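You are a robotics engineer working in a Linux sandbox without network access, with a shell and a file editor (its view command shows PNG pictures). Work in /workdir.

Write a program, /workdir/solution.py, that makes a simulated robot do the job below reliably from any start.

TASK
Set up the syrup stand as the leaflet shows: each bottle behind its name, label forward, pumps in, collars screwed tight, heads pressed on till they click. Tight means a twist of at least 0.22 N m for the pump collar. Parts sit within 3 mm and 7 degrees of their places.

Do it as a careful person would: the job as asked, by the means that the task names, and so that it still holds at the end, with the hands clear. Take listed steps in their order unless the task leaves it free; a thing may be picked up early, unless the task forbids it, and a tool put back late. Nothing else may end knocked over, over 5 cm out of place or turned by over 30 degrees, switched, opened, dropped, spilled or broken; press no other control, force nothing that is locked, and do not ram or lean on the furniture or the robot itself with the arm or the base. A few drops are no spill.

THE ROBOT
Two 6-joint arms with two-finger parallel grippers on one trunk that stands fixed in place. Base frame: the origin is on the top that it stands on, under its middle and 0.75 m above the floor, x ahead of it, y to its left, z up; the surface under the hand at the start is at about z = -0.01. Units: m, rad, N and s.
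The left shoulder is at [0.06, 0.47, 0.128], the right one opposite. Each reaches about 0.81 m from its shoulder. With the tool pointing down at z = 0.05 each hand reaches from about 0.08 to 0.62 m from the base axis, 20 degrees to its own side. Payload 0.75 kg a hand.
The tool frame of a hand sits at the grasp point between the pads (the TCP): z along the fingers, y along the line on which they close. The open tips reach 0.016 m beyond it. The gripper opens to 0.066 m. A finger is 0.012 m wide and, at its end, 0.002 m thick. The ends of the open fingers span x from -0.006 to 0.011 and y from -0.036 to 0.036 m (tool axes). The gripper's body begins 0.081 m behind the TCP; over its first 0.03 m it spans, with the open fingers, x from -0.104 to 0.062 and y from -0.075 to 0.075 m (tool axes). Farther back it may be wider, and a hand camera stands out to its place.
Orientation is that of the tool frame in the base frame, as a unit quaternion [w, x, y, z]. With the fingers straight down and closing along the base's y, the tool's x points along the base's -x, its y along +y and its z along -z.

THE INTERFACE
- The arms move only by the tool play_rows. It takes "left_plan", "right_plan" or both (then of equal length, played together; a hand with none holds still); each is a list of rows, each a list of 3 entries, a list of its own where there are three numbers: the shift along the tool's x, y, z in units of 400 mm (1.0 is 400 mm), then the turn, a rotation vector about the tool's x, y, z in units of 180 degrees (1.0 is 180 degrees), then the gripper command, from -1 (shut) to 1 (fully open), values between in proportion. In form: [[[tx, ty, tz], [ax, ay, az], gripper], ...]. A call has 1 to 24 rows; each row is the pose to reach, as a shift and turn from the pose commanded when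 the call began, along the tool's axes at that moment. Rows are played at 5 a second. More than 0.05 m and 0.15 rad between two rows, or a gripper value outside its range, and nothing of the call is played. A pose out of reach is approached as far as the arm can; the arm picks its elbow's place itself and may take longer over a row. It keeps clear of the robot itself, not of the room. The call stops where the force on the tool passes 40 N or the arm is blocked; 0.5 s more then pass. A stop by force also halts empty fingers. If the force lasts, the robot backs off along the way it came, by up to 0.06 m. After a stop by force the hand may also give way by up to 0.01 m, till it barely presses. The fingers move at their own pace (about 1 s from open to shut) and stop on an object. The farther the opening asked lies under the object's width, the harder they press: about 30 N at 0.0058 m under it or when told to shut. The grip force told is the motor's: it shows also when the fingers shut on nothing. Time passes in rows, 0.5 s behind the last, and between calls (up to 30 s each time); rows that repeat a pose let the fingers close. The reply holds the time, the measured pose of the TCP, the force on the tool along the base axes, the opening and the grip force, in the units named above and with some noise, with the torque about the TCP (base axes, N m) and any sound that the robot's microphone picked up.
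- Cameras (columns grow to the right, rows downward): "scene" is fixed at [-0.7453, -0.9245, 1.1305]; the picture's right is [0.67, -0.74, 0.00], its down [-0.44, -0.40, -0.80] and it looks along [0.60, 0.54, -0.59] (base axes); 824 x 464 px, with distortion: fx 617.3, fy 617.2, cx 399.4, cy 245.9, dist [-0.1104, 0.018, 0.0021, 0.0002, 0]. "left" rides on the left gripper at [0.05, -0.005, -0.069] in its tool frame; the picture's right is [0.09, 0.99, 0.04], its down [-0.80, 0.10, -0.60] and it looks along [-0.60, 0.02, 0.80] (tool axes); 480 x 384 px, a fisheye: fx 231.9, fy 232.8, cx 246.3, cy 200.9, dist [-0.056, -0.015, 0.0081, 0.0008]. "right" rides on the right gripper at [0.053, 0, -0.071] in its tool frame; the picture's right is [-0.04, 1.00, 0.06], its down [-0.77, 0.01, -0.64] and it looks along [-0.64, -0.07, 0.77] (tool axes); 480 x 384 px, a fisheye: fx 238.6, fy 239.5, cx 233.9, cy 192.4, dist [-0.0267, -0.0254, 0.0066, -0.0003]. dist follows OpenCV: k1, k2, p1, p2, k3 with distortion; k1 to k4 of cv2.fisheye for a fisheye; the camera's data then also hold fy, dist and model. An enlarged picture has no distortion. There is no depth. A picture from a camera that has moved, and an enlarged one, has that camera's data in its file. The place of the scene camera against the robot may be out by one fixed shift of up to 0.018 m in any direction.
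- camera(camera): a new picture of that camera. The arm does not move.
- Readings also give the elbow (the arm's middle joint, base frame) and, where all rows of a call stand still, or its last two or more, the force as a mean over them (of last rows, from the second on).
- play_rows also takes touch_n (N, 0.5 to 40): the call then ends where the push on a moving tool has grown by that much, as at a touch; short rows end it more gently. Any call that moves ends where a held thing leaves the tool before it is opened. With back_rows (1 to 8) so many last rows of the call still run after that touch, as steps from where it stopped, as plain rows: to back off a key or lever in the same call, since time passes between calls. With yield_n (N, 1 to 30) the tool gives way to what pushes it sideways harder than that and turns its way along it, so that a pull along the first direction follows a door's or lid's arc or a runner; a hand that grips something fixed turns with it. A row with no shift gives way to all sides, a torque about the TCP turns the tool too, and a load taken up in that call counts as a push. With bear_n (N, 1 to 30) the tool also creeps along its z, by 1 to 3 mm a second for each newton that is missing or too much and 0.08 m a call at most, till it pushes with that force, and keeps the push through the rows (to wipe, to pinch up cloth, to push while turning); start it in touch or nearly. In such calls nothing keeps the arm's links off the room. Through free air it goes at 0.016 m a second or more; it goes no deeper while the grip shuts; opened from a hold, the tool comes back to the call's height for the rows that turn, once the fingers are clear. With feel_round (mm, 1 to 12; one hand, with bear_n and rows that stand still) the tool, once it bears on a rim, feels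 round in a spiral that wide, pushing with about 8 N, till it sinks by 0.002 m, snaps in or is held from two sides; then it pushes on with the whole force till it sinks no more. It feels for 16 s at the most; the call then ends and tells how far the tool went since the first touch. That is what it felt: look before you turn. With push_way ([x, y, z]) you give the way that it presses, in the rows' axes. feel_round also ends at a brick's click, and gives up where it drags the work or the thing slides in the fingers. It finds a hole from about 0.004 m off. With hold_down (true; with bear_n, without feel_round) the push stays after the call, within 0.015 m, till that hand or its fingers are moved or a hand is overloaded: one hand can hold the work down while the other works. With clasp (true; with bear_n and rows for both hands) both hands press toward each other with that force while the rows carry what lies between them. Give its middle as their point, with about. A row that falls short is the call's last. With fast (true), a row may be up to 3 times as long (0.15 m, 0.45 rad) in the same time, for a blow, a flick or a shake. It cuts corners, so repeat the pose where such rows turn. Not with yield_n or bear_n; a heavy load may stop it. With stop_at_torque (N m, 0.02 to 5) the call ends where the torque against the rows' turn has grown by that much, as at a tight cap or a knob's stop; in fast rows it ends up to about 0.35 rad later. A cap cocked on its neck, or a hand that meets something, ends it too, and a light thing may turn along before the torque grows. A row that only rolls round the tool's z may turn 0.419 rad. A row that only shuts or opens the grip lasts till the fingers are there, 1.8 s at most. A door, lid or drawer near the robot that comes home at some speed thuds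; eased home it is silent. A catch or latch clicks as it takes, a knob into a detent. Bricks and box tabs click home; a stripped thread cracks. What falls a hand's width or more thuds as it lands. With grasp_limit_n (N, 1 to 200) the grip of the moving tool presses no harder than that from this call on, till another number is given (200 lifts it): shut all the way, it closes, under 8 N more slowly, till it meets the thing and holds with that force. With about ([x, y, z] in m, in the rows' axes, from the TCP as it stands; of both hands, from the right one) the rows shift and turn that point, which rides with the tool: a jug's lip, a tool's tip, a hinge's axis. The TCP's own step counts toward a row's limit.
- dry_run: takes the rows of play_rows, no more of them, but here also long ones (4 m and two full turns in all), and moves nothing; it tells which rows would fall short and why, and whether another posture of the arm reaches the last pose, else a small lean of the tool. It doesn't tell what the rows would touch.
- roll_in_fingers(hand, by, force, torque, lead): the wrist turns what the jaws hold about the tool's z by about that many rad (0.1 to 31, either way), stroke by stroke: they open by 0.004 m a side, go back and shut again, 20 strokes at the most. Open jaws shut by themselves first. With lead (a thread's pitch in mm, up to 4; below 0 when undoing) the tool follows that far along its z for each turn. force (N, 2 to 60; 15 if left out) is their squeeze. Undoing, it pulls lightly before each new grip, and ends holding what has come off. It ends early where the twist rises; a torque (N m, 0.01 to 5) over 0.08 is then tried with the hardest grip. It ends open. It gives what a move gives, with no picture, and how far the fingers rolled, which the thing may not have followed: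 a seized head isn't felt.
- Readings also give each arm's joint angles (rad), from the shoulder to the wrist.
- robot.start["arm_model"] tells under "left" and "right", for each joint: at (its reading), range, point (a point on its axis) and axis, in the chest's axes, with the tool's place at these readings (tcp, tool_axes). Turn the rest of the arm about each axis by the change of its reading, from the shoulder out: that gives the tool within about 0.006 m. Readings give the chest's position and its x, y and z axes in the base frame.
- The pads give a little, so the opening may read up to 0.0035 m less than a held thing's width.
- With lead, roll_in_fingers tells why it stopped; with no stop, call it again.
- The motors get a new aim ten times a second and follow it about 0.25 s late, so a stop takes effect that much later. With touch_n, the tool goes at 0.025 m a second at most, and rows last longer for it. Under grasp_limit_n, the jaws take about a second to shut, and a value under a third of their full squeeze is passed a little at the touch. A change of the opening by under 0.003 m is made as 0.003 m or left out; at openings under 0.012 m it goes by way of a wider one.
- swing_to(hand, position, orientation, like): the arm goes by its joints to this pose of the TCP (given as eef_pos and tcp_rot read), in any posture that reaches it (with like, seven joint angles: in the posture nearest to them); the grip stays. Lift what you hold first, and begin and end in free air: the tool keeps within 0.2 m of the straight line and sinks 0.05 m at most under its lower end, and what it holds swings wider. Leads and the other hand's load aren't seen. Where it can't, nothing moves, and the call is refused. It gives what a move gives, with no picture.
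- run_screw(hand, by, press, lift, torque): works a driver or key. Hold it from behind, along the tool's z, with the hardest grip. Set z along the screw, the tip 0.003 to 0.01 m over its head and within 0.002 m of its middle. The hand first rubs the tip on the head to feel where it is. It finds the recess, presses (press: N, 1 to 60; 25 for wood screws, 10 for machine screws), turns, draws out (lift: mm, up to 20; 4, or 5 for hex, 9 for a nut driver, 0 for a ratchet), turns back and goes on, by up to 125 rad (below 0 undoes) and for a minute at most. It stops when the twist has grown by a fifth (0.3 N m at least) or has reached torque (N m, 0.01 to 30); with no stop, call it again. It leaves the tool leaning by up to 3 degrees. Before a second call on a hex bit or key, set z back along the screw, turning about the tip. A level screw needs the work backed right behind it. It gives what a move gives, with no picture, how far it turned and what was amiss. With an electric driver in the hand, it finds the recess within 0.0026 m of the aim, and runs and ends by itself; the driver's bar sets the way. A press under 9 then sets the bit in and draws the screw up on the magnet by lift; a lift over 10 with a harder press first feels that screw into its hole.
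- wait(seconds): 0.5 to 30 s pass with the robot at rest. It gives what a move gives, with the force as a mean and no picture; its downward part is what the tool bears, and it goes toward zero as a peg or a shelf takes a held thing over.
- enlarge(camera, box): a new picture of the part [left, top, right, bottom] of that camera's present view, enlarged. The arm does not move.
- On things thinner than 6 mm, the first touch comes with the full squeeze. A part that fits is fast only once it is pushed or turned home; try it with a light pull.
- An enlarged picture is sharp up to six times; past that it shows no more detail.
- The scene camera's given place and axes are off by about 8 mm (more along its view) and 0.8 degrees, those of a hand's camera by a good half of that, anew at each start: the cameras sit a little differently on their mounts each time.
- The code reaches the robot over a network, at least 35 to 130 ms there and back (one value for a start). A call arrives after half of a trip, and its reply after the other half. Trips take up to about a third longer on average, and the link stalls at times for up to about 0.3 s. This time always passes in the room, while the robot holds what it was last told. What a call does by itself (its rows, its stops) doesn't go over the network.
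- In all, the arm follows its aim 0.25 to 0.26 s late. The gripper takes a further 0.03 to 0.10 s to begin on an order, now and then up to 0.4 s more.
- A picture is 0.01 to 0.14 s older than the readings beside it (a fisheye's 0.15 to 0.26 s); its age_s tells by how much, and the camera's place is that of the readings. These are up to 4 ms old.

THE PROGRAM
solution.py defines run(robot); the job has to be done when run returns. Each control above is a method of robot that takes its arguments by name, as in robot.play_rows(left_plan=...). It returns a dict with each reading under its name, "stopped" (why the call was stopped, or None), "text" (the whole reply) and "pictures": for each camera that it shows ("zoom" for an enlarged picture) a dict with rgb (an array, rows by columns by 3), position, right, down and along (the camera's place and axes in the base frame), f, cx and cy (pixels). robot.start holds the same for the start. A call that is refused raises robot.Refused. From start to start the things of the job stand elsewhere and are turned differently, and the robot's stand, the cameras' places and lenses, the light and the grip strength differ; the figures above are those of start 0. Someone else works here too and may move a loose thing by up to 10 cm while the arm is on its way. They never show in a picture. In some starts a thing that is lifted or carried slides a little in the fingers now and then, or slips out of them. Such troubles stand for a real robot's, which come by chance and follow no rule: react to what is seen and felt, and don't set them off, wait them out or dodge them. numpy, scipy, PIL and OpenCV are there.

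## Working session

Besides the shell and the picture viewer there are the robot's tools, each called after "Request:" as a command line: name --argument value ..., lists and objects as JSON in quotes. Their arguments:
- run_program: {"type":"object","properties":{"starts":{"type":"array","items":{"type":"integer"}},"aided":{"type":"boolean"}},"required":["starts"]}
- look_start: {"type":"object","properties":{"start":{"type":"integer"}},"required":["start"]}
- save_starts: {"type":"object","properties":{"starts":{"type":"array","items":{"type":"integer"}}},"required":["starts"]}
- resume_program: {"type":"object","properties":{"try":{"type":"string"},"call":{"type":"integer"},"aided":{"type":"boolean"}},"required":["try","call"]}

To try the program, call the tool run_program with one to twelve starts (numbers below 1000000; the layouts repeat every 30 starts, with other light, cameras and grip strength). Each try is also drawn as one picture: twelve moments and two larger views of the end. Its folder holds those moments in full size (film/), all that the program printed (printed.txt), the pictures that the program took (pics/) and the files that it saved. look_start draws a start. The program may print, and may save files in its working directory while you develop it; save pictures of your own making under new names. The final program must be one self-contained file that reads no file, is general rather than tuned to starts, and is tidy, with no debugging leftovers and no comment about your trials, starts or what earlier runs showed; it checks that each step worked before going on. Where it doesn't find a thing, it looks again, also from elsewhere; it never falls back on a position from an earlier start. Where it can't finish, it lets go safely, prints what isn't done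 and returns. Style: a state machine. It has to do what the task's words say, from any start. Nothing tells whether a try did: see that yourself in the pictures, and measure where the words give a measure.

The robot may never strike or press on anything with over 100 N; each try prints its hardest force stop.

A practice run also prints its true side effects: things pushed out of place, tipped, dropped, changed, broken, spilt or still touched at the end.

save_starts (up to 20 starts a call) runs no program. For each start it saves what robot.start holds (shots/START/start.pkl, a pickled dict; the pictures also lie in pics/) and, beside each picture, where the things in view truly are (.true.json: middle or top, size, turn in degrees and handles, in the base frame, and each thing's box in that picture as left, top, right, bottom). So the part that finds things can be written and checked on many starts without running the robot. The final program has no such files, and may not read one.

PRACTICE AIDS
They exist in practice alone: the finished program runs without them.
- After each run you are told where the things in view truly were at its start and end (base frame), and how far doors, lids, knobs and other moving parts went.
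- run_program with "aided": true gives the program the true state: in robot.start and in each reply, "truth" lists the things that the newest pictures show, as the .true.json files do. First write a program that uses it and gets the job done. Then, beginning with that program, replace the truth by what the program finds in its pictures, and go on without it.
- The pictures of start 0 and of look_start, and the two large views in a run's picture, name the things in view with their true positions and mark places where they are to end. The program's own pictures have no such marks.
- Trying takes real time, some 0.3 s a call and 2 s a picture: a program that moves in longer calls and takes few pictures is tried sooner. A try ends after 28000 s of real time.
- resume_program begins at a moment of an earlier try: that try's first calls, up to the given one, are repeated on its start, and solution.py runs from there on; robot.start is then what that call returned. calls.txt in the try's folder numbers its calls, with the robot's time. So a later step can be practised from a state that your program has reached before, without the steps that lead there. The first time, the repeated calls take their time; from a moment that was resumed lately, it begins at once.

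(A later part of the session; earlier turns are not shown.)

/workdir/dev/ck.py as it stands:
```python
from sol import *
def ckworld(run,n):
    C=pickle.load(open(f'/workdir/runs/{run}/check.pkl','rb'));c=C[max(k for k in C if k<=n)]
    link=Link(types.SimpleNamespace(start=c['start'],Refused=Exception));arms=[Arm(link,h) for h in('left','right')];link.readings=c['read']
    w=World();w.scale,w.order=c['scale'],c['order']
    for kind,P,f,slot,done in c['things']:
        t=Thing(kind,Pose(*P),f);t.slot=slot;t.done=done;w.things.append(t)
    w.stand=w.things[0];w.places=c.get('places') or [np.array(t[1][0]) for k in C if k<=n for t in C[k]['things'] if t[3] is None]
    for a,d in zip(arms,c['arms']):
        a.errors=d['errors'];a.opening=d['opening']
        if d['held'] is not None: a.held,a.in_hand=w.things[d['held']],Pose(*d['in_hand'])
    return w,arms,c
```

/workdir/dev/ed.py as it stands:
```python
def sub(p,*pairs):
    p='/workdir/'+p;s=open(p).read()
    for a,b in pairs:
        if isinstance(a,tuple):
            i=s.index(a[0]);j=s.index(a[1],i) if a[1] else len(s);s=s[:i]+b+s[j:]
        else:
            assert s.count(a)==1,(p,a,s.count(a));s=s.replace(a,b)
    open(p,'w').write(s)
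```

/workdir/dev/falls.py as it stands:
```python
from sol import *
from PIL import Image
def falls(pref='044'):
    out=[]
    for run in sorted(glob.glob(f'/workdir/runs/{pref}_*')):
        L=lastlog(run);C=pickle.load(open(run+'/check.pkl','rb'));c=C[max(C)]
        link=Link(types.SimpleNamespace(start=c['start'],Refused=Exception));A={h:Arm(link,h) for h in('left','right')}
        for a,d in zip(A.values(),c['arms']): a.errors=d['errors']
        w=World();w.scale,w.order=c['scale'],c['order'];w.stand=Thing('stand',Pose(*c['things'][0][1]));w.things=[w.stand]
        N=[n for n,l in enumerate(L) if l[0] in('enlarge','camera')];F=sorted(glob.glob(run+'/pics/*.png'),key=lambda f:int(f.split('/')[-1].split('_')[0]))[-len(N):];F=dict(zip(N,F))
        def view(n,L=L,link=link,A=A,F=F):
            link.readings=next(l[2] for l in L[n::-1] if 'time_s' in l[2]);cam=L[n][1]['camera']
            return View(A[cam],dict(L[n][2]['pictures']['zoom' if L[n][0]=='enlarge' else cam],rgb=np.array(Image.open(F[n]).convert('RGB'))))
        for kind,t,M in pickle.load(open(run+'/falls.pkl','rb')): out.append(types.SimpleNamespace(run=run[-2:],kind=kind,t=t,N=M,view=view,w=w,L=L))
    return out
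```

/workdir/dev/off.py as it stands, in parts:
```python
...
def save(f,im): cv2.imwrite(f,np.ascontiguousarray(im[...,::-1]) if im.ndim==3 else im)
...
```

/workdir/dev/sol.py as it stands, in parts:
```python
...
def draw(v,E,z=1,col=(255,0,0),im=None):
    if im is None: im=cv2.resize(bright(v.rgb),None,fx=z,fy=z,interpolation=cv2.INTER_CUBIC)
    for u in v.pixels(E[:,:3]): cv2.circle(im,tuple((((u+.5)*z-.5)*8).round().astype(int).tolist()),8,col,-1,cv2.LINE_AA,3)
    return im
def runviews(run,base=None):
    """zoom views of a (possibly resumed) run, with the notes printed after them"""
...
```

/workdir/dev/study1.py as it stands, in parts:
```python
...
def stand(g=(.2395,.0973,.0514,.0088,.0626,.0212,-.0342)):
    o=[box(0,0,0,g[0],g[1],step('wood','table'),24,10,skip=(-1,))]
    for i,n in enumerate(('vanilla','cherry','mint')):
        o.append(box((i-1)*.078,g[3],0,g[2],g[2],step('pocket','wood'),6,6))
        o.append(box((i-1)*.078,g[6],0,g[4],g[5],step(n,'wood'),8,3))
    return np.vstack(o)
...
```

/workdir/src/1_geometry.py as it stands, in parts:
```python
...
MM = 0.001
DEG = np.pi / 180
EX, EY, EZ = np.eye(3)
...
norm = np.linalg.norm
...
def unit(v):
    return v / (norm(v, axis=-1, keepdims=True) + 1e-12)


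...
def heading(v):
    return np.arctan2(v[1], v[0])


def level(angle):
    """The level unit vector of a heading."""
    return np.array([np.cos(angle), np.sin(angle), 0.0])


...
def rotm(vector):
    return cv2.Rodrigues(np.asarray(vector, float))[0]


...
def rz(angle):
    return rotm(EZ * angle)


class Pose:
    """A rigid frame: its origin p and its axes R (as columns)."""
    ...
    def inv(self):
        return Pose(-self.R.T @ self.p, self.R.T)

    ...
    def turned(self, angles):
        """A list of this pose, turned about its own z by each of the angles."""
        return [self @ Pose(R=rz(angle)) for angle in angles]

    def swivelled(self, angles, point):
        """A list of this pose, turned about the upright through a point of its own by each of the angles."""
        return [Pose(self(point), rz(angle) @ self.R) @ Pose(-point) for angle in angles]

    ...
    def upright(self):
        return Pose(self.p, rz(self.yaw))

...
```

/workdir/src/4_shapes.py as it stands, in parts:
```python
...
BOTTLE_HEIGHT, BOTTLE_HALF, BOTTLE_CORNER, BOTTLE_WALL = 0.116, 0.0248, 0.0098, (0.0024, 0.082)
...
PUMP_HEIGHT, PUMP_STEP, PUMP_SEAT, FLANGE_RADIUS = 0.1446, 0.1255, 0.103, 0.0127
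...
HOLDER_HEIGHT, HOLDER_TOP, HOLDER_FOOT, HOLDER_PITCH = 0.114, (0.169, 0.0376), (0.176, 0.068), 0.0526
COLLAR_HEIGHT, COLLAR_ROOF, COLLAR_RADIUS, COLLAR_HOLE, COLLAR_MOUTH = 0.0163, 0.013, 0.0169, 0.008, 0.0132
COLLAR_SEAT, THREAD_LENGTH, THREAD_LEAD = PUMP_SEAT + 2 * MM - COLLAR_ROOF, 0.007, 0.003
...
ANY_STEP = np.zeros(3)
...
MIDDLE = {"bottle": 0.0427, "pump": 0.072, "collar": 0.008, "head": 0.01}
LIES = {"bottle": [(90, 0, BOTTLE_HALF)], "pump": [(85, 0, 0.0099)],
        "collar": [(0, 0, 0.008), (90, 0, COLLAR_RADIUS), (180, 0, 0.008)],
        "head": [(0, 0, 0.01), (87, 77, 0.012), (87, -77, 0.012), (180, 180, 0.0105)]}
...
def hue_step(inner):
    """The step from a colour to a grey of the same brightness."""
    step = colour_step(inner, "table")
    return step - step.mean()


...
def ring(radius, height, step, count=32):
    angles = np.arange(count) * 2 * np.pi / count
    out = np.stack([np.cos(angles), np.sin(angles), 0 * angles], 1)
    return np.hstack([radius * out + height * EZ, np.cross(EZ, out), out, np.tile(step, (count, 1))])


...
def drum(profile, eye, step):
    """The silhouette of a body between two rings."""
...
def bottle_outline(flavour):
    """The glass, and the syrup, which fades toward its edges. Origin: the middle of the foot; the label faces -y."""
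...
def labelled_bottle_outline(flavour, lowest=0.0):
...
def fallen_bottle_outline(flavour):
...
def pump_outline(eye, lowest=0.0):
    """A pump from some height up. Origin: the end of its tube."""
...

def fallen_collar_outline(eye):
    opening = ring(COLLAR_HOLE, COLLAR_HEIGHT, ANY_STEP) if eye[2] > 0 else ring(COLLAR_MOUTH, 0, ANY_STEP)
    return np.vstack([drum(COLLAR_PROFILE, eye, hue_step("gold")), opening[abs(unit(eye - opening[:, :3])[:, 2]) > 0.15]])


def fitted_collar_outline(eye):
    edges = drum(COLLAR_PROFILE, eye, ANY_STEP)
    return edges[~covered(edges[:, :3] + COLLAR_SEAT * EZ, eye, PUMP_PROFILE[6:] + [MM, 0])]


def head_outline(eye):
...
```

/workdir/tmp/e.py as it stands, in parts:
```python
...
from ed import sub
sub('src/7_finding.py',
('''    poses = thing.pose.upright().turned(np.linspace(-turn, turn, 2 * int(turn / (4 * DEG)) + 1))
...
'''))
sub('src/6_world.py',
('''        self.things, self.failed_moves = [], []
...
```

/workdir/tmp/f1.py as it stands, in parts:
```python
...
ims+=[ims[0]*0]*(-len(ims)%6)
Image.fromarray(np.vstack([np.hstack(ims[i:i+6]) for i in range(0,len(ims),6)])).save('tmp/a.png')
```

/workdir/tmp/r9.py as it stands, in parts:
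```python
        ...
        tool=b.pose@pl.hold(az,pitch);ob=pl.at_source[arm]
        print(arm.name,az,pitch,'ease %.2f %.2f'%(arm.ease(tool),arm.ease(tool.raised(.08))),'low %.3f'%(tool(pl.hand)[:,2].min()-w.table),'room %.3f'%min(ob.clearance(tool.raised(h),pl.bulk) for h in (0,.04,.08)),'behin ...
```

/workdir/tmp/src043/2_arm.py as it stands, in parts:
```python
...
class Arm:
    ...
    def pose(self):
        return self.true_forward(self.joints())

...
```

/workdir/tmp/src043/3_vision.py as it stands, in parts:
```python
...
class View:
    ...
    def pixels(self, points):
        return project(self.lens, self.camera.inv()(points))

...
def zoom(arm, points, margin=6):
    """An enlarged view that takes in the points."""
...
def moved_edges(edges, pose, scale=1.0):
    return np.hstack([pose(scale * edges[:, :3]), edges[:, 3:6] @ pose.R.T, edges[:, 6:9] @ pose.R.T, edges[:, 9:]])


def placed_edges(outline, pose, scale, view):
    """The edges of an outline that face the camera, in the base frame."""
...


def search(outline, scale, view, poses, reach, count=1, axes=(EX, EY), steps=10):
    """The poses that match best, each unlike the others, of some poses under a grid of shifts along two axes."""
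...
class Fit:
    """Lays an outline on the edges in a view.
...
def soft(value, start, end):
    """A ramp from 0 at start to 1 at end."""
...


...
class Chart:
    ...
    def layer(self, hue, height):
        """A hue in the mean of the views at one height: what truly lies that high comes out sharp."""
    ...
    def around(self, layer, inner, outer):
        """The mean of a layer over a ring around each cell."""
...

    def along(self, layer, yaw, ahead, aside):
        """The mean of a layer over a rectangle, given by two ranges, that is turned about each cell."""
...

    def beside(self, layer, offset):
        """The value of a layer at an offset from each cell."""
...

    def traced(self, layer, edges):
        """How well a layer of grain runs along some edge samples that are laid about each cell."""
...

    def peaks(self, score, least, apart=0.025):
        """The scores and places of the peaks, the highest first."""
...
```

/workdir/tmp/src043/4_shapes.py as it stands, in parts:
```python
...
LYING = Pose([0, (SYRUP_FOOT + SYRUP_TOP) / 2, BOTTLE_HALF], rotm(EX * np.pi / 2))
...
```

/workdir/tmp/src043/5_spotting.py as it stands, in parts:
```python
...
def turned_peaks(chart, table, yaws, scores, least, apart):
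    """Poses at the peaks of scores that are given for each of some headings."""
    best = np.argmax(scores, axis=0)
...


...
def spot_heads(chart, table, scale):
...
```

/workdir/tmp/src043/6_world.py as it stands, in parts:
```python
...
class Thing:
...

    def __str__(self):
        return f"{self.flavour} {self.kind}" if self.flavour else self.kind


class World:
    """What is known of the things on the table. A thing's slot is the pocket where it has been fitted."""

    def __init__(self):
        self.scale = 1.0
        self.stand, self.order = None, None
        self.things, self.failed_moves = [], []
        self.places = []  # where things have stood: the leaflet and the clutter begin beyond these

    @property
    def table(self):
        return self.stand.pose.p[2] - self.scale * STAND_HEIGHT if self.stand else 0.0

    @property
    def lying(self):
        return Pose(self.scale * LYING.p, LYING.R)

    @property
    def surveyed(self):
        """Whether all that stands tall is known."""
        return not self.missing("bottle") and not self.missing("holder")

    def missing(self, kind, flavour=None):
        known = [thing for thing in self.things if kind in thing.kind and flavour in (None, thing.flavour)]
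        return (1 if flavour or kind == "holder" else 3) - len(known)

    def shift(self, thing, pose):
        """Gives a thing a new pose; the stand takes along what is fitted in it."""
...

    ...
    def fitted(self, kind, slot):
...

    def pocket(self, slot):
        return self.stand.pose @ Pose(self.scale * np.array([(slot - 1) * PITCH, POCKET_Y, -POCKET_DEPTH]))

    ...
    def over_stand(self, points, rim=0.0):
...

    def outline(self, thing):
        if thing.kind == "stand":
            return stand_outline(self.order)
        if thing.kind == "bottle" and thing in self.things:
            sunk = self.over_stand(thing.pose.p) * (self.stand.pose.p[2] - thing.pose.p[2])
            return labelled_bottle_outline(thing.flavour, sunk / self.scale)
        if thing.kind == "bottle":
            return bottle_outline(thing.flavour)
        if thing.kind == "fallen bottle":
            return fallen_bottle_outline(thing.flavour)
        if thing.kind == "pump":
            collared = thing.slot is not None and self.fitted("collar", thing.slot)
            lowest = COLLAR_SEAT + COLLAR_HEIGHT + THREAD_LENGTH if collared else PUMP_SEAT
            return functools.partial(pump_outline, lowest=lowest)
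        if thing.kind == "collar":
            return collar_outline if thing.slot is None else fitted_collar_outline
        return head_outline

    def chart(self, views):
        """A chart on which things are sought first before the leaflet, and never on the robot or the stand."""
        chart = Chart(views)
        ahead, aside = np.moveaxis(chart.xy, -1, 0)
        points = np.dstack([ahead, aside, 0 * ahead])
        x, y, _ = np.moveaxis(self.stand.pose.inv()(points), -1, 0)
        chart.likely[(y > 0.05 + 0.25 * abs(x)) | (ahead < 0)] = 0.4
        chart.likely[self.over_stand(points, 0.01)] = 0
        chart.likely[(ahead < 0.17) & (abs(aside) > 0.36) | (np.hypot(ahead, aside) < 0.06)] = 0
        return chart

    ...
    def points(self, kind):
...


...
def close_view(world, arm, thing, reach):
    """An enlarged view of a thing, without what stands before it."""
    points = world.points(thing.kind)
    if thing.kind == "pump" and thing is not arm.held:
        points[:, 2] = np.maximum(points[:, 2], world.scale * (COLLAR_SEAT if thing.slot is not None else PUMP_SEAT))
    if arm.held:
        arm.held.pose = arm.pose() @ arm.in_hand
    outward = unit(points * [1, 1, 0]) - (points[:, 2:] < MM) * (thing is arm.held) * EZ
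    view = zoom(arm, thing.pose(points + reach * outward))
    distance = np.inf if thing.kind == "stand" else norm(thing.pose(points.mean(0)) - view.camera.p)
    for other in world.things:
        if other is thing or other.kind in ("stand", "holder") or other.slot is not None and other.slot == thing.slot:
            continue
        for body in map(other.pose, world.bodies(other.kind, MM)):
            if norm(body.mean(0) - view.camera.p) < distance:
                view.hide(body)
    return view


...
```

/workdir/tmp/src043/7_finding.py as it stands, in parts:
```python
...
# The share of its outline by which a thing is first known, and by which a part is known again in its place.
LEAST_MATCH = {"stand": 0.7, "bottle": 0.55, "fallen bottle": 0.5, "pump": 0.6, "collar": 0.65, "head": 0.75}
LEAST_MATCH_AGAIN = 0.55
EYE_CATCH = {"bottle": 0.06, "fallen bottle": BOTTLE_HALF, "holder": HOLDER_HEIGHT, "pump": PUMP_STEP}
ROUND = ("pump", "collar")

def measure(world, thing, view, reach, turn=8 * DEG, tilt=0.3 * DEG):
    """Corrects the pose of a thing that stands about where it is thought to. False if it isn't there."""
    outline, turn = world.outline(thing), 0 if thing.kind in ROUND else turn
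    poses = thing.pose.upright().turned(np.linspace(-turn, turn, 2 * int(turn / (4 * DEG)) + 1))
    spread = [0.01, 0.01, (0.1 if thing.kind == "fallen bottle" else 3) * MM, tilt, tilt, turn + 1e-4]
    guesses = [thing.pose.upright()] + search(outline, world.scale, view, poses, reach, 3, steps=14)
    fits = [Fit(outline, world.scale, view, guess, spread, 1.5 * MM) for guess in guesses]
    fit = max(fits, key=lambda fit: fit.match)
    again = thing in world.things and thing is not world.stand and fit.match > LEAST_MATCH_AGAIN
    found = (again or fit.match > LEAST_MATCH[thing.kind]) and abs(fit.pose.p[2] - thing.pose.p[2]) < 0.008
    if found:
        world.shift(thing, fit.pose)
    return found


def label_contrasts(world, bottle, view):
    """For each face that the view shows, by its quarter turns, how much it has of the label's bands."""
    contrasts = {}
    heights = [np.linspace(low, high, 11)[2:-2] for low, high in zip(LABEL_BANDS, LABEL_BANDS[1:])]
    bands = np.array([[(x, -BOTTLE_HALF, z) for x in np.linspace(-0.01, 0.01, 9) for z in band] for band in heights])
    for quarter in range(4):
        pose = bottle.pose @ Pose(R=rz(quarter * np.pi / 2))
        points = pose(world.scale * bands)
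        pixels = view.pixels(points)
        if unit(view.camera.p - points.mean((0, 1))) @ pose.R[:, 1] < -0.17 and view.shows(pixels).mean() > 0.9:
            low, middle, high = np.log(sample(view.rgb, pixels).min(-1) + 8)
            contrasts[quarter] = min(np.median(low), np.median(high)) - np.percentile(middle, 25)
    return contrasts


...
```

```bash
cd /workdir && python3 - <<'E'
import sys; sys.path.insert(0,'dev')
from ed import sub
sub('src/6_world.py',
('''    def __str__(self):
        return f"{self.flavour} {self.kind}" if self.flavour else self.kind
''','''    def __str__(self):
        return f"{self.flavour} {self.kind}" if self.flavour else self.kind

    @property
    def tipped(self):
        """By how many quarter turns it has fallen over."""
        return round(self.pose.tilt / (90 * DEG))

    @property
    def resting(self):
        return self.pose if self.tipped else self.pose.upright()
'''),
('''    @property
    def lying(self):
        return Pose(self.scale * LYING.p, LYING.R)

''',''),
('if kind in thing.kind and flavour','if thing.kind == kind and flavour'),
('''    def pocket(self, slot):''','''    def middle(self, kind):
        return self.scale * MIDDLE.get(kind, 0) * EZ

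    def lying(self, kind, tip, spin, height):
        """The pose of a part that lies in one of its ways, with its middle over the origin."""
        return Pose(self.scale * height * EZ, rotm(EX * tip * DEG) @ rz(spin * DEG)) @ Pose(-self.middle(kind))

    def pocket(self, slot):'''),
(('        if thing.kind == "bottle" and thing in self.things:','    def chart('),'''        if thing.tipped:
            return {"pump": pump_outline, "collar": fallen_collar_outline, "head": head_outline}.get(
                thing.kind) or fallen_bottle_outline(thing.flavour)
        if thing.kind == "bottle" and thing in self.things:
            sunk = self.over_stand(thing.pose.p) * (self.stand.pose.p[2] - thing.pose.p[2])
            return labelled_bottle_outline(thing.flavour, sunk / self.scale)
        if thing.kind == "bottle":
            return bottle_outline(thing.flavour)
        if thing.kind == "pump":
            collared = thing.slot is not None and self.fitted("collar", thing.slot)
            lowest = COLLAR_SEAT + COLLAR_HEIGHT + THREAD_LENGTH if collared else PUMP_SEAT
            return functools.partial(pump_outline, lowest=lowest)
        if thing.kind == "collar":
            return collar_outline if thing.slot is None else fitted_collar_outline
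        return head_outline

'''),
('''    if thing.kind == "pump" and thing is not arm.held:
''','''    if thing.kind == "pump" and thing is not arm.held and not thing.tipped:
'''),
('''    outward = unit(points * [1, 1, 0]) - (points[:, 2:] < MM) * (thing is arm.held) * EZ
    view = zoom(arm, thing.pose(points + reach * outward))
''','''    outward = unit((points - world.middle(thing.kind)) @ thing.pose.R.T * [1, 1, 0])
    view = zoom(arm, thing.pose(points) + reach * (outward - (points[:, 2:] < MM) * (thing is arm.held) * EZ))
'''))
sub('src/7_finding.py',
('"bottle": 0.55, "fallen bottle": 0.5, ','"bottle": 0.55, '),
('"bottle": 0.06, "fallen bottle": BOTTLE_HALF, ','"bottle": 0.06, '),
(('def measure(','def label_contrasts'),'''def measure(world, thing, view, reach, turn=8 * DEG, tilt=0.3 * DEG):
    """Corrects the pose of a thing that is about where it is thought to be. Gives its match, 0 if it isn't there."""
    outline, turn = world.outline(thing), 0 if thing.kind in ROUND and thing.tipped != 1 else turn
    poses = thing.resting.swivelled(np.linspace(-turn, turn, 2 * int(turn / (4 * DEG)) + 1), world.middle(thing.kind))
    spread = [0.01, 0.01, (0.1 if thing.tipped and thing.flavour else 3) * MM, tilt, tilt, turn + 1e-4]
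    guesses = [thing.resting] + search(outline, world.scale, view, poses, reach, 3, steps=14)
    fits = [Fit(outline, world.scale, view, guess, spread, 1.5 * MM) for guess in guesses]
    fit = max(fits, key=lambda fit: fit.match)
    again = thing in world.things and thing is not world.stand and fit.match > LEAST_MATCH_AGAIN
    if (again or fit.match > LEAST_MATCH[thing.kind]) and abs(fit.pose.p[2] - thing.pose.p[2]) < 0.008:
        world.shift(thing, fit.pose)
        return fit.match
    return 0.0


'''))
E
cat > tmp/f2.py <<'E'
import sys,time; sys.path.insert(0,'dev')
from falls import *
import sol
F=falls();rng=np.random.default_rng(0)
for k in LEAST_MATCH: LEAST_MATCH[k]=.3
for f in F:
    if f.kind!=sys.argv[1] or len(f.N)<2: continue
    w=f.w;c=np.r_[f.t['centre'][:2],w.table];t0=time.time()
    if f.kind=='head':
        S=[p for p in spot_heads(w.chart([f.view(f.N[0])]),w.table,w.scale)];d=[norm(p.p-c) for p in S]
        if not S or min(d)>.03: print(f.run,f.t['tilt'],'not spotted',c.round(2));continue
        P=S[np.argmin(d)];r=np.argmin(d)
    else: P=Pose(c+np.r_[rng.normal(0,.003,2),0],rz(rng.uniform(0,6)));r=''
    G=[Thing(f.kind,p@w.lying(f.kind,*l)) for l in LIES[f.kind] for p in P.turned([0,np.pi])];o=[];M=[]
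    for i,n in enumerate(f.N[1:]):
        v=f.view(n);M.append([measure(w,g,v,.014,(90 if i==0 else 8)*DEG) for g in G])
    M=np.array(M);a,b=np.argsort(-M.sum(0))[[0,1]]
    if f.kind=='collar' and G[a].tipped!=1: b=[j for j in np.argsort(-M.sum(0)) if j//2!=a//2][0]
    g=G[a];print(f.run,f.t['tilt'],r,'best',LIES[f.kind][a//2][:2],M[:,a],'next',LIES[f.kind][b//2][:2],M[:,b],'dz %.1f'%((g.pose(w.middle(f.kind))[2]-w.table-w.scale*LIES[f.kind][a//2][2])*1e3),round(time.time()-t0),flush=True)
E
(python3 tmp/f2.py head > tmp/o1.txt & (python3 tmp/f2.py collar; python3 tmp/f2.py pump) > tmp/o2.txt; wait); cat tmp/o1.txt tmp/o2.txt
```

```text
30 87 0 best (87, -77) [0.85 0.88 0.86] next (87, 77) [0.6  0.58 0.56] dz -2.4 9
30 87 7 best (87, -77) [0.9  0.97 0.96] next (87, 77) [0.6  0.6  0.63] dz -1.0 9
30 0 4 best (0, 0) [0.93 0.84 0.79] next (180, 180) [0.61 0.52 0.5 ] dz -1.1 9
33 87 0 best (87, 77) [0.94 0.84 0.91] next (87, -77) [0.59 0.57 0.55] dz -2.4 9
33 87 0 best (87, -77) [0.94 0.9  0.91] next (87, 77) [0.61 0.56 0.58] dz -0.5 8
33 87 0 best (87, -77) [0.88 0.9  0.9 ] next (87, -77) [0.42 0.9  0.9 ] dz -0.9 8
34 87 1 best (87, -77) [0.93 0.92 0.71] next (87, 77) [0.59 0.59 0.49] dz -3.1 7
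34 0 not spotted [-0.08 -0.46 -0.  ]
35 87 0 best (87, -77) [0.87 0.92 0.85] next (87, -77) [0.87 0.92 0.85] dz -1.0 7
35 87 2 best (87, -77) [0.74 0.66 0.95] next (180, 180) [0.46 0.48 0.32] dz -0.1 8
44 180 0 best (180, 180) [0.82 0.84 0.78] next (0, 0) [0.56 0.43 0.48] dz -4.0 8
44 87 not spotted [ 0.03 -0.05 -0.01]
44 87 1 best (0, 0) [0. 0. 0.] next (0, 0) [0. 0. 0.] dz 0.0 8
46 180 0 best (180, 180) [0.91 0.85 0.76] next (0, 0) [0.81 0.54 0.59] dz -5.7 8
46 87 6 best (180, 180) [0.44 0.37] next (0, 0) [0.38 0.39] dz -4.8 7
52 87 1 best (87, 77) [0.76 0.82 0.86] next (87, 77) [0.76 0.82 0.86] dz -0.4 8
52 180 9 best (180, 180) [0.   0.32 0.39] next (87, -77) [0.3 0.  0. ] dz -8.4 8
52 180 1 best (180, 180) [0.83 0.79 0.84] next (0, 0) [0.58 0.58 0.66] dz -7.4 8
53 87 9 best (180, 180) [0.33 0.35 0.31] next (0, 0) [0.33 0.36 0.  ] dz -1.9 7
53 87 7 best (87, -77) [0.88 0.88 0.91] next (87, 77) [0.54 0.54 0.54] dz -0.6 8
53 180 0 best (180, 180) [0.8  0.82 0.86] next (0, 0) [0.53 0.62 0.62] dz 0.7 8
61 87 1 best (87, -77) [0.82 0.76 0.88] next (87, -77) [0.82 0.76 0.88] dz -2.4 8
61 0 0 best (0, 0) [0.95 0.85 0.84] next (180, 180) [0.59 0.58 0.76] dz 0.6 7
61 87 0 best (87, -77) [0.67 0.76 0.68] next (87, -77) [0.47 0.74 0.68] dz -2.6 8
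30 0  best (0, 0) [0.88 0.83 0.83] next (180, 0) [0.55 0.49 0.49] dz 1.1 3
30 180  best (0, 0) [0.64 0.58 0.72] next (180, 0) [0.59 0.52 0.67] dz 3.1 3
30 180  best (0, 0) [0.68 0.56 0.58] next (180, 0) [0.53 0.45 0.48] dz 4.0 3
33 90  best (90, 0) [0.65 0.63 0.6 ] next (90, 0) [0.51 0.75 0.6 ] dz -0.8 3
33 0  best (0, 0) [0.83 0.81 0.67] next (180, 0) [0.63 0.69 0.6 ] dz 3.3 3
34 0  best (0, 0) [0.86 0.77 0.81] next (180, 0) [0.56 0.62 0.7 ] dz 2.3 3
34 90  best (90, 0) [0.33 0.   0.37] next (180, 0) [0.   0.34 0.3 ] dz 1.3 3
34 90  best (90, 0) [0.72 0.68 0.71] next (90, 0) [0.73 0.64 0.62] dz -2.4 3
35 180  best (0, 0) [0.65 0.67 0.65] next (180, 0) [0.62 0.62 0.52] dz 5.2 3
35 180  best (0, 0) [0.68 0.68 0.7 ] next (180, 0) [0.57 0.6  0.61] dz 5.7 3
35 180  best (0, 0) [0.64 0.68 0.66] next (180, 0) [0.57 0.53 0.61] dz 4.7 3
44 15  best (180, 0) [0.44 0.48 0.58] next (0, 0) [0.32 0.38 0.52] dz 2.5 3
44 180  best (0, 0) [0.67 0.7  0.61] next (180, 0) [0.5  0.58 0.55] dz 5.0 2
46 0  best (0, 0) [0.84 0.83 0.8 ] next (180, 0) [0.7  0.71 0.69] dz 1.0 2
46 180  best (0, 0) [0.7  0.62 0.67] next (180, 0) [0.65 0.65 0.62] dz 4.4 3
52 0  best (0, 0) [0.89 0.72 0.75] next (180, 0) [0.63 0.59 0.58] dz 0.1 3
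52 0  best (0, 0) [0.78 0.8  0.8 ] next (180, 0) [0.57 0.6  0.58] dz 1.1 3
52 90  best (90, 0) [0.45 0.52 0.62] next (90, 0) [0.   0.3  0.35] dz 0.6 3
53 180  best (0, 0) [0.68 0.71 0.59] next (180, 0) [0.55 0.59 0.56] dz 5.1 3
61 90  best (90, 0) [0.38 0.77 0.68] next (90, 0) [0.44 0.54 0.68] dz 1.0 3
61 0  best (0, 0) [0.81 0.75 0.82] next (180, 0) [0.58 0.58 0.57] dz 0.6 2
61 180  best (0, 0) [0.72 0.72 0.71] next (180, 0) [0.58 0.6  0.6 ] dz 4.6 2
30 80  best (85, 0) [0.88 0.84 0.94] next (85, 0) [0.41 0.47 0.37] dz 11.9 3
30 85  best (85, 0) [0.89 0.94 0.89] next (85, 0) [0.53 0.53 0.47] dz -0.8 3
33 85  best (85, 0) [0.94 0.92 0.9 ] next (85, 0) [0.49 0.42 0.5 ] dz -0.5 3
33 85  best (85, 0) [0.65 0.93 0.93] next (85, 0) [0.49 0.51 0.41] dz -1.6 3
34 85  best (85, 0) [0.86 0.92 0.87] next (85, 0) [0.39 0.45 0.47] dz 0.5 3
34 85  best (85, 0) [0.88 0.88 0.91] next (85, 0) [0.46 0.52 0.46] dz 0.8 4
35 77  best (85, 0) [0.45 0.44 0.4 ] next (85, 0) [0.  0.  0.3] dz -6.3 4
35 85  best (85, 0) [0.9  0.94 0.93] next (85, 0) [0.46 0.42 0.41] dz -0.6 4
46 85  best (85, 0) [0.93 0.95 0.88] next (85, 0) [0.43 0.95 0.88] dz 0.0 3
46 85  best (85, 0) [0.95 0.96 0.9 ] next (85, 0) [0.45 0.48 0.43] dz 0.4 3
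52 85  best (85, 0) [0.85 0.91 0.87] next (85, 0) [0.53 0.51 0.5 ] dz -1.1 3
52 85  best (85, 0) [0.87 0.83 0.9 ] next (85, 0) [0.46 0.42 0.47] dz -1.4 3
61 85  best (85, 0) [0.85 0.86 0.95] next (85, 0) [0.48 0.54 0.5 ] dz -0.0 4
61 85  best (85, 0) [0.87 0.85 0.95] next (85, 0) [0.47 0.51 0.43] dz -1.0 3
```

```bash
cd /workdir && sed -i 's/(0.1 if thing.tipped and thing.flavour else 3)/(0.1 if thing.tipped else 3)/' src/7_finding.py && cat > tmp/f3.py <<'E'
import sys,time; sys.path.insert(0,'dev')
from falls import *
F=falls();ims=[]
for k in LEAST_MATCH: LEAST_MATCH[k]=.3
for tilt,k in((180,2),(90,4)):
  for f in [f for f in F if f.kind=='collar' and f.t['tilt']==tilt and (f.run,f.t['centre'][0])!=('34',.003)][:k]:
    w=f.w;P=Pose(np.r_[f.t['centre'][:2],w.table]);G=[Thing('collar',p@w.lying('collar',*LIES['collar'][tilt//90])) for p in P.turned([0,np.pi])]
    for n in f.N[1:]:
        v=f.view(n);M=[measure(w,g,v,.014,90*DEG) for g in G];g=G[np.argmax(M)]
        im=draw(v,placed_edges(w.outline(g),g.pose,w.scale,v));u=v.pixels(g.pose(w.middle('collar')));im=cv2.getRectSubPix(im,(260,260),tuple(u));cv2.putText(im,'%.2f %.2f'%tuple(M),(2,12),0,.45,(0,0,0));ims.append(im)
ims+=[ims[0]*0]*(-len(ims)%6)
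Image.fromarray(np.vstack([np.hstack(ims[i:i+6]) for i in range(0,len(ims),6)])).save('tmp/a.png')
E
python3 tmp/f3.py
```

```text
(no output)
```

View /workdir/tmp/a.png

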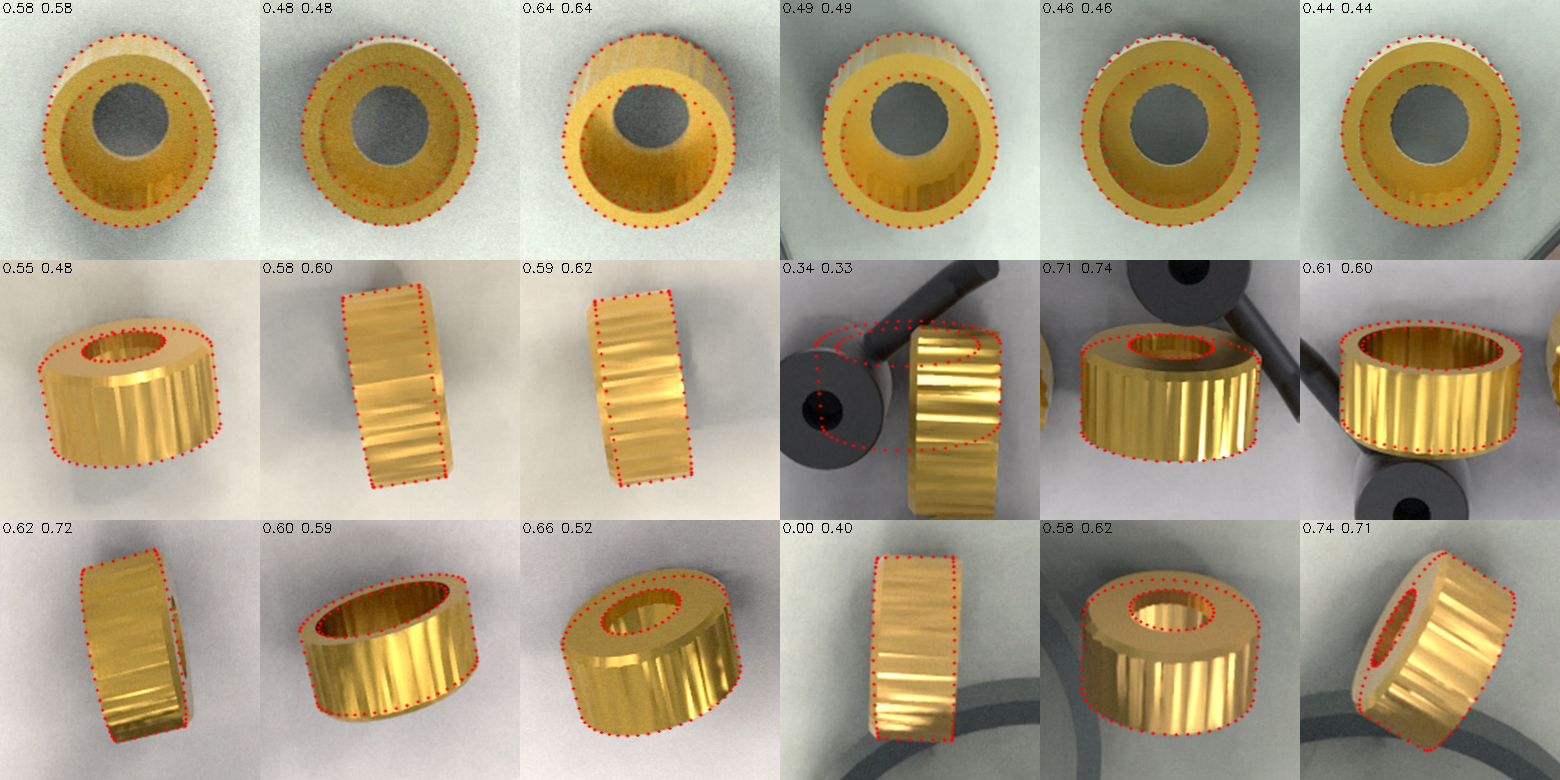

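```bash
cd /workdir && python3 - <<'E'
import sys; sys.path.insert(0,'dev')
from ed import sub
sub('src/4_shapes.py',('0.008, 0.0132','0.008, 0.0138'),
(('def fallen_collar_outline','def fitted_collar_outline'),'''def fallen_collar_outline(eye):
    """The silhouette and the openings that face the eye, which tell its ends apart."""
    step, over = hue_step("gold"), unit(eye - MIDDLE["collar"] * EZ)[2]
    openings = [(ring(COLLAR_HOLE, COLLAR_HEIGHT, ANY_STEP), over > 0.2), (ring(COLLAR_MOUTH, 0, ANY_STEP), over < -0.2),
                (ring(COLLAR_HOLE, COLLAR_ROOF + MM, -step), over < -0.8)]
    profile = np.array([(COLLAR_RADIUS, 0), (COLLAR_RADIUS - 0.3 * MM, COLLAR_HEIGHT - 0.3 * MM)])
    return np.vstack([drum(profile, eye, step)] + [edges for edges, seen in openings if seen])


'''))
E
(python3 tmp/f2.py head | cut -c1-90 > tmp/o1.txt & (python3 tmp/f2.py collar) > tmp/o2.txt; wait); grep " 180 \| 0 [0-9] " tmp/o1.txt; cat tmp/o2.txt
```

```text
30 0 4 best (0, 0) [0.93 0.84 0.79] next (180, 180) [0.58 0.53 0.5 ] dz -1.1 8
44 180 0 best (180, 180) [0.85 0.79 0.72] next (0, 0) [0.56 0.43 0.48] dz -0.0 8
46 180 0 best (180, 180) [0.9  0.83 0.79] next (0, 0) [0.81 0.54 0.59] dz -0.0 8
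52 180 9 best (0, 0) [0. 0. 0.] next (0, 0) [0. 0. 0.] dz 0.0 7
52 180 1 best (180, 180) [0.79 0.73 0.81] next (0, 0) [0.58 0.58 0.66] dz -0.0 7
53 180 0 best (180, 180) [0.79 0.83 0.86] next (0, 0) [0.53 0.62 0.62] dz -0.0 7
61 0 0 best (0, 0) [0.95 0.85 0.84] next (180, 180) [0.58 0.51 0.72] dz 0.6 7
30 0  best (0, 0) [0.88 0.83 0.83] next (180, 0) [0.41 0.37 0.39] dz 1.1 3
30 180  best (180, 0) [0.8 0.8 0.7] next (0, 0) [0.64 0.58 0.72] dz -0.0 3
30 180  best (180, 0) [0.83 0.78 0.8 ] next (0, 0) [0.68 0.56 0.58] dz 0.1 3
33 90  best (90, 0) [0.79 0.77 0.88] next (90, 0) [0.52 0.79 0.83] dz 0.0 3
33 0  best (0, 0) [0.83 0.81 0.67] next (180, 0) [0.49 0.44 0.46] dz 3.3 3
34 0  best (0, 0) [0.86 0.77 0.81] next (180, 0) [0.47 0.47 0.5 ] dz 2.3 3
34 90  best (90, 0) [0.65 0.83 0.72] next (90, 0) [0.67 0.6  0.65] dz 0.1 3
34 90  best (90, 0) [0.58 0.84 0.84] next (90, 0) [0.63 0.56 0.58] dz -0.0 3
35 180  best (180, 0) [0.79 0.82 0.86] next (0, 0) [0.65 0.67 0.65] dz 0.1 2
35 180  best (180, 0) [0.83 0.81 0.79] next (0, 0) [0.68 0.68 0.7 ] dz 0.1 3
35 180  best (180, 0) [0.81 0.74 0.84] next (0, 0) [0.64 0.68 0.66] dz 0.1 3
44 15  best (0, 0) [0.32 0.38 0.52] next (180, 0) [0.37 0.37 0.37] dz 5.2 3
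44 180  best (180, 0) [0.83 0.83 0.75] next (0, 0) [0.67 0.7  0.61] dz 0.1 3
46 0  best (0, 0) [0.84 0.83 0.8 ] next (180, 0) [0.53 0.49 0.52] dz 1.0 3
46 180  best (180, 0) [0.8  0.8  0.82] next (0, 0) [0.7  0.62 0.67] dz 0.1 3
52 0  best (0, 0) [0.89 0.72 0.75] next (180, 0) [0.41 0.36 0.36] dz 0.1 3
52 0  best (0, 0) [0.78 0.8  0.8 ] next (180, 0) [0.37 0.42 0.41] dz 1.1 3
52 90  best (90, 0) [0.82 0.82 0.8 ] next (90, 0) [0.8  0.61 0.61] dz 0.1 3
53 180  best (180, 0) [0.89 0.87 0.87] next (0, 0) [0.68 0.71 0.59] dz 0.1 3
61 90  best (90, 0) [0.52 0.82 0.83] next (90, 0) [0.52 0.59 0.59] dz 0.0 3
61 0  best (0, 0) [0.81 0.75 0.82] next (180, 0) [0.4  0.39 0.45] dz 0.6 3
61 180  best (180, 0) [0.85 0.82 0.81] next (0, 0) [0.72 0.72 0.71] dz 0.1 3
```

```bash
cd /workdir && cat > tmp/f4.py <<'E'
import sys,re; sys.path.insert(0,'dev')
from ck import *
for k in LEAST_MATCH: LEAST_MATCH[k]=.3
for run in sorted(glob.glob('runs/03[47]_*')):
    V,c=runviews(run);w,arms,_=ckworld(run[5:],10**6);last=-9;G=None
    for n,v in V.items():
        m=re.match(r'measure (\w+) fallen bottle True (\S+).* at \[(.*?)\] (\S+)',v.note)
        if not m: continue
        p=np.array(m[3].split(),float)/1e3;P=Pose([*p[:2],w.table],rz(float(m[4])*DEG))
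        G=[Thing('bottle',q@w.lying('bottle',*LIES['bottle'][0]),m[1]) for q in P.turned([0,np.pi])]
        M=[measure(w,g,v,.014,90*DEG) for g in G]
        print(run[5:],n,m[1],m[2],[f'{round(heading(g.pose.R[:,2])/DEG)}:{x:.2f}' for g,x in sorted(zip(G,M),key=lambda a:heading(a[0].pose.R[:,2]))],flush=True)
E
python3 tmp/f4.py
```

```text
034_start30 171 cherry 0.82 ['-70:0.81', '110:0.81']
034_start30 173 cherry 0.69 ['-69:0.62', '110:0.67']
034_start30 176 cherry 0.7 ['-69:0.71', '110:0.75']
034_start30 180 cherry 0.61 ['-70:0.58', '110:0.52']
034_start30 183 cherry 0.5 ['-71:0.37', '83:0.39']
034_start30 216 cherry 0.51 ['-71:0.42', '109:0.62']
034_start34 171 vanilla 0.83 ['-123:0.66', '57:0.82']
034_start34 176 vanilla 0.8 ['-123:0.69', '57:0.78']
034_start34 179 vanilla 0.67 ['-123:0.54', '57:0.68']
034_start34 202 vanilla 0.7 ['-31:0.68', '149:0.57']
034_start34 300 mint 0.78 ['-113:0.62', '66:0.76']
034_start34 303 mint 0.72 ['-113:0.62', '67:0.63']
034_start34 328 mint 0.8 ['-31:0.75', '149:0.62']
034_start39 179 vanilla 0.64 ['-159:0.65', '22:0.60']
034_start39 183 vanilla 0.83 ['-158:0.54', '22:0.70']
034_start39 212 vanilla 0.58 ['-155:0.70', '24:0.61']
034_start39 214 vanilla 0.59 ['-155:0.59', '25:0.47']
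034_start39 221 vanilla 0.65 ['-156:0.77', '24:0.67']
034_start39 224 vanilla 0.85 ['-156:0.82', '24:0.66']
034_start39 313 mint 0.52 ['-74:0.62', '106:0.62']
034_start39 315 mint 0.71 ['-74:0.65', '106:0.62']
034_start39 318 mint 0.74 ['-75:0.72', '105:0.70']
037_start30 165 cherry 0.75 ['-87:0.67', '94:0.64']
037_start30 283 cherry 0.62 ['-87:0.63', '93:0.58']
037_start39 231 mint 0.67 ['-82:0.68', '98:0.60']
037_start44 236 vanilla 0.54 ['-1:0.52', '179:0.44']
037_start44 305 vanilla 0.58 ['-1:0.59', '179:0.50']
037_start44 311 vanilla 0.58 ['-1:0.52', '179:0.52']
037_start44 317 vanilla 0.51 ['-1:0.52', '179:0.49']
037_start44 323 vanilla 0.58 ['-1:0.54', '179:0.53']
037_start44 327 vanilla 0.78 ['-1:0.76', '179:0.74']
037_start46 180 mint 0.55 ['-69:0.60', '111:0.65']
037_start46 182 mint 0.57 ['-69:0.60', '111:0.72']
037_start46 185 mint 0.67 ['-69:0.62', '111:0.72']
037_start46 189 mint 0.58 ['-69:0.62', '110:0.64']
037_start46 224 cherry 0.64 ['-105:0.67', '75:0.61']
037_start46 226 cherry 0.69 ['-105:0.71', '75:0.67']
037_start46 229 cherry 0.72 ['-105:0.76', '75:0.73']
037_start46 233 cherry 0.72 ['-105:0.75', '75:0.72']
037_start46 268 mint 0.6 ['-69:0.65', '111:0.65']
037_start46 291 mint 0.72 ['-1:0.71', '179:0.73']
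037_start46 399 cherry 0.76 ['-105:0.69', '76:0.68']
```

```bash
cd /workdir && cat > tmp/f5.py <<'E'
import sys,time; sys.path.insert(0,'dev')
from falls import *
def spot_collars2(chart, table, scale):
    gold, light = (chart.layer(hue, table + scale * COLLAR_HEIGHT) for hue in ("gold", "light"))
    hole = soft(chart.around(light, 0, 0.005) / chart.around(light, 0.01, 0.015), 0.95, 0.7)
    score = np.maximum(hole * chart.around(gold, 0.01, 0.015), 0.6*chart.around(gold, 0, 0.01)) - chart.around(gold, 0.024, 0.03)
    return [Pose(np.r_[xy, table]) for _, xy in chart.peaks(score, 0.3)]
def spot_pumps(chart, table, scale):
    edges, yaws = chart.layer("grain", table + 0.01), np.arange(0, 360, 4) * DEG
    lying = Pose(R=rotm(EX * np.pi / 2)) @ Pose(-MIDDLE["pump"] * EZ)
    sides = moved_edges(pump_outline(lying.inv()(EZ)), lying)
    sides = sides[abs(sides[:, 4]) > .9]
    scores = [np.minimum(*(chart.traced(edges, moved_edges(sides[side*sides[:,0]>0], Pose(R=rz(yaw)), scale)) for side in (-1,1))).astype(np.float32) for yaw in yaws]
    global SC; SC=[round(float(s),2) for s,_ in chart.peaks(np.max(scores,0),.2,.04)]
    return turned_peaks(chart, table, yaws, scores, 0.2, 0.04)
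for f in falls():
    if f.kind=='head': continue
    w=f.w;c=np.r_[f.t['centre'][:2],w.table];t0=time.time();SC=''
    S=(spot_collars2 if f.kind=='collar' else spot_pumps)(w.chart([f.view(f.N[0])]),w.table,w.scale);d=[norm(p.p-c) for p in S] or [1]
    print(f.run,f.kind,f.t['tilt'],'rank',np.argmin(d),len(S),'off',round(min(d)*1e3),SC,round(time.time()-t0),flush=True)
E
python3 tmp/f5.py | sort -k2,3
```

```text
30 collar 0 rank 0 4 off 1  0
33 collar 0 rank 0 4 off 1  0
34 collar 0 rank 0 3 off 1  0
46 collar 0 rank 0 3 off 6  0
52 collar 0 rank 1 5 off 2  0
52 collar 0 rank 1 5 off 3  0
61 collar 0 rank 0 6 off 3  0
44 collar 15 rank 2 3 off 6  0
30 collar 180 rank 2 3 off 2  0
30 collar 180 rank 2 3 off 3  0
35 collar 180 rank 0 3 off 5  0
35 collar 180 rank 1 4 off 7  0
35 collar 180 rank 2 3 off 2  0
44 collar 180 rank 0 3 off 6  0
46 collar 180 rank 0 3 off 4  0
53 collar 180 rank 0 2 off 7  0
61 collar 180 rank 1 4 off 1  0
33 collar 90 rank 2 5 off 4  0
34 collar 90 rank 1 3 off 7  0
34 collar 90 rank 2 3 off 5  0
52 collar 90 rank 2 4 off 6  0
61 collar 90 rank 2 5 off 7  0
35 pump 77 rank 2 10 off 4 [0.97, 0.92, 0.91, 0.9, 0.9, 0.88, 0.87, 0.86, 0.85, 0.84] 3
30 pump 80 rank 0 10 off 4 [0.96, 0.95, 0.88, 0.88, 0.88, 0.86, 0.86, 0.83, 0.83, 0.8] 3
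30 pump 85 rank 3 10 off 3 [0.95, 0.94, 0.92, 0.9, 0.88, 0.85, 0.85, 0.84, 0.84, 0.84] 3
33 pump 85 rank 3 10 off 148 [0.94, 0.93, 0.91, 0.9, 0.9, 0.88, 0.88, 0.85, 0.85, 0.81] 3
33 pump 85 rank 6 10 off 0 [0.94, 0.94, 0.93, 0.91, 0.89, 0.87, 0.86, 0.86, 0.83, 0.82] 3
34 pump 85 rank 2 10 off 3 [0.95, 0.92, 0.91, 0.91, 0.9, 0.89, 0.88, 0.88, 0.85, 0.84] 3
34 pump 85 rank 7 10 off 134 [0.95, 0.93, 0.93, 0.9, 0.89, 0.88, 0.88, 0.87, 0.87, 0.86] 3
35 pump 85 rank 2 10 off 9 [0.9, 0.89, 0.82, 0.79, 0.73, 0.7, 0.7, 0.67, 0.66, 0.65] 3
46 pump 85 rank 4 10 off 5 [0.97, 0.97, 0.96, 0.94, 0.93, 0.93, 0.92, 0.89, 0.89, 0.88] 3
46 pump 85 rank 8 10 off 6 [0.96, 0.96, 0.92, 0.91, 0.9, 0.9, 0.89, 0.89, 0.88, 0.88] 3
52 pump 85 rank 0 10 off 140 [0.93, 0.91, 0.9, 0.89, 0.88, 0.88, 0.87, 0.87, 0.87, 0.86] 3
52 pump 85 rank 1 10 off 4 [0.94, 0.93, 0.91, 0.88, 0.88, 0.87, 0.86, 0.84, 0.84, 0.83] 3
61 pump 85 rank 5 10 off 3 [0.97, 0.97, 0.95, 0.94, 0.94, 0.94, 0.94, 0.94, 0.92, 0.91] 3
61 pump 85 rank 9 10 off 131 [0.97, 0.96, 0.96, 0.96, 0.96, 0.96, 0.96, 0.94, 0.93, 0.93] 3
```

```bash
cd /workdir && cat > tmp/f6.py <<'E'
import sys,time; sys.path.insert(0,'dev')
from falls import *
def A(chart, table, scale):
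    light, yaws, scores = np.minimum(chart.layer("light", table + 0.01),1.5), np.arange(0, 180, 4) * DEG, []
    for yaw in yaws:
        left, right = (chart.beside(light, side * 0.013 * level(yaw)) for side in (-1, 1))
        ridge = soft(light - np.maximum(left, right), 0, 0.08) * soft(np.minimum(left, right), 0.4, 0.6)
        scores.append(chart.along(ridge, yaw, (-0.003, 0.003), (-0.07, 0.07)))
    return yaws,scores
def B(chart, table, scale):
    light, edges = (chart.layer(h, table + 0.01) for h in ("light","grain"));yaws, scores = np.arange(0, 180, 4) * DEG, []
    y,S=A(chart,table,scale);lying = Pose(R=rotm(EX * np.pi / 2)) @ Pose(-MIDDLE["pump"] * EZ)
    sides = moved_edges(pump_outline(lying.inv()(EZ)), lying);sides = sides[abs(sides[:, 4]) > .9]
    return y,[s*np.maximum(*(chart.traced(edges, moved_edges(sides, Pose(R=rz(yaw+a)), scale)) for a in (0,np.pi))).astype(np.float32) for yaw,s in zip(y,S)]
for f in falls():
    if f.kind!='pump': continue
    w=f.w;c=np.r_[f.t['centre'][:2],w.table];ch=w.chart([f.view(f.N[0])]);o=[]
    for fn in (A,B):
        y,S=fn(ch,w.table,w.scale);P=ch.peaks(np.max(S,0),.2,.07);d=[norm(p-c[:2]) for _,p in P] or [1]
        o+=['rank',np.argmin(d),'off',round(min(d)*1e3),[round(float(s),2) for s,_ in P[:4]],'|']
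    print(f.run,*o,flush=True)
E
python3 tmp/f6.py
```

```text
30 rank 0 off 4 [0.85, 0.5, 0.5, 0.39] | rank 0 off 4 [0.81, 0.24, 0.22] |
30 rank 1 off 1 [0.86, 0.86, 0.55, 0.48] | rank 1 off 1 [0.75, 0.75, 0.41, 0.23] |
33 rank 0 off 12 [0.83, 0.44, 0.43, 0.43] | rank 0 off 9 [0.62, 0.22, 0.2] |
33 rank 1 off 4 [0.89, 0.61, 0.48, 0.44] | rank 1 off 0 [0.56, 0.51, 0.28, 0.28] |
34 rank 1 off 17 [0.49, 0.49, 0.39, 0.31] | rank 0 off 1 [0.43, 0.27] |
34 rank 0 off 8 [0.79, 0.48, 0.48, 0.46] | rank 0 off 6 [0.65, 0.42, 0.32, 0.29] |
35 rank 0 off 23 [0.78, 0.53, 0.46, 0.42] | rank 0 off 3 [0.72, 0.3, 0.25, 0.22] |
35 rank 1 off 39 [0.66, 0.56, 0.45, 0.42] | rank 0 off 6 [0.52, 0.38] |
46 rank 0 off 9 [0.88, 0.74, 0.69, 0.51] | rank 0 off 5 [0.77, 0.38, 0.3, 0.29] |
46 rank 0 off 4 [0.75, 0.68, 0.58, 0.55] | rank 0 off 4 [0.68, 0.51, 0.3, 0.26] |
52 rank 1 off 5 [0.86, 0.83, 0.56, 0.53] | rank 0 off 5 [0.76, 0.46, 0.26, 0.23] |
52 rank 3 off 4 [0.91, 0.66, 0.51, 0.43] | rank 2 off 4 [0.63, 0.42, 0.26, 0.21] |
61 rank 0 off 7 [0.94, 0.6, 0.56, 0.51] | rank 0 off 4 [0.88, 0.27, 0.26, 0.23] |
61 rank 2 off 12 [0.89, 0.8, 0.75, 0.56] | rank 1 off 2 [0.79, 0.63, 0.4, 0.28] |
```

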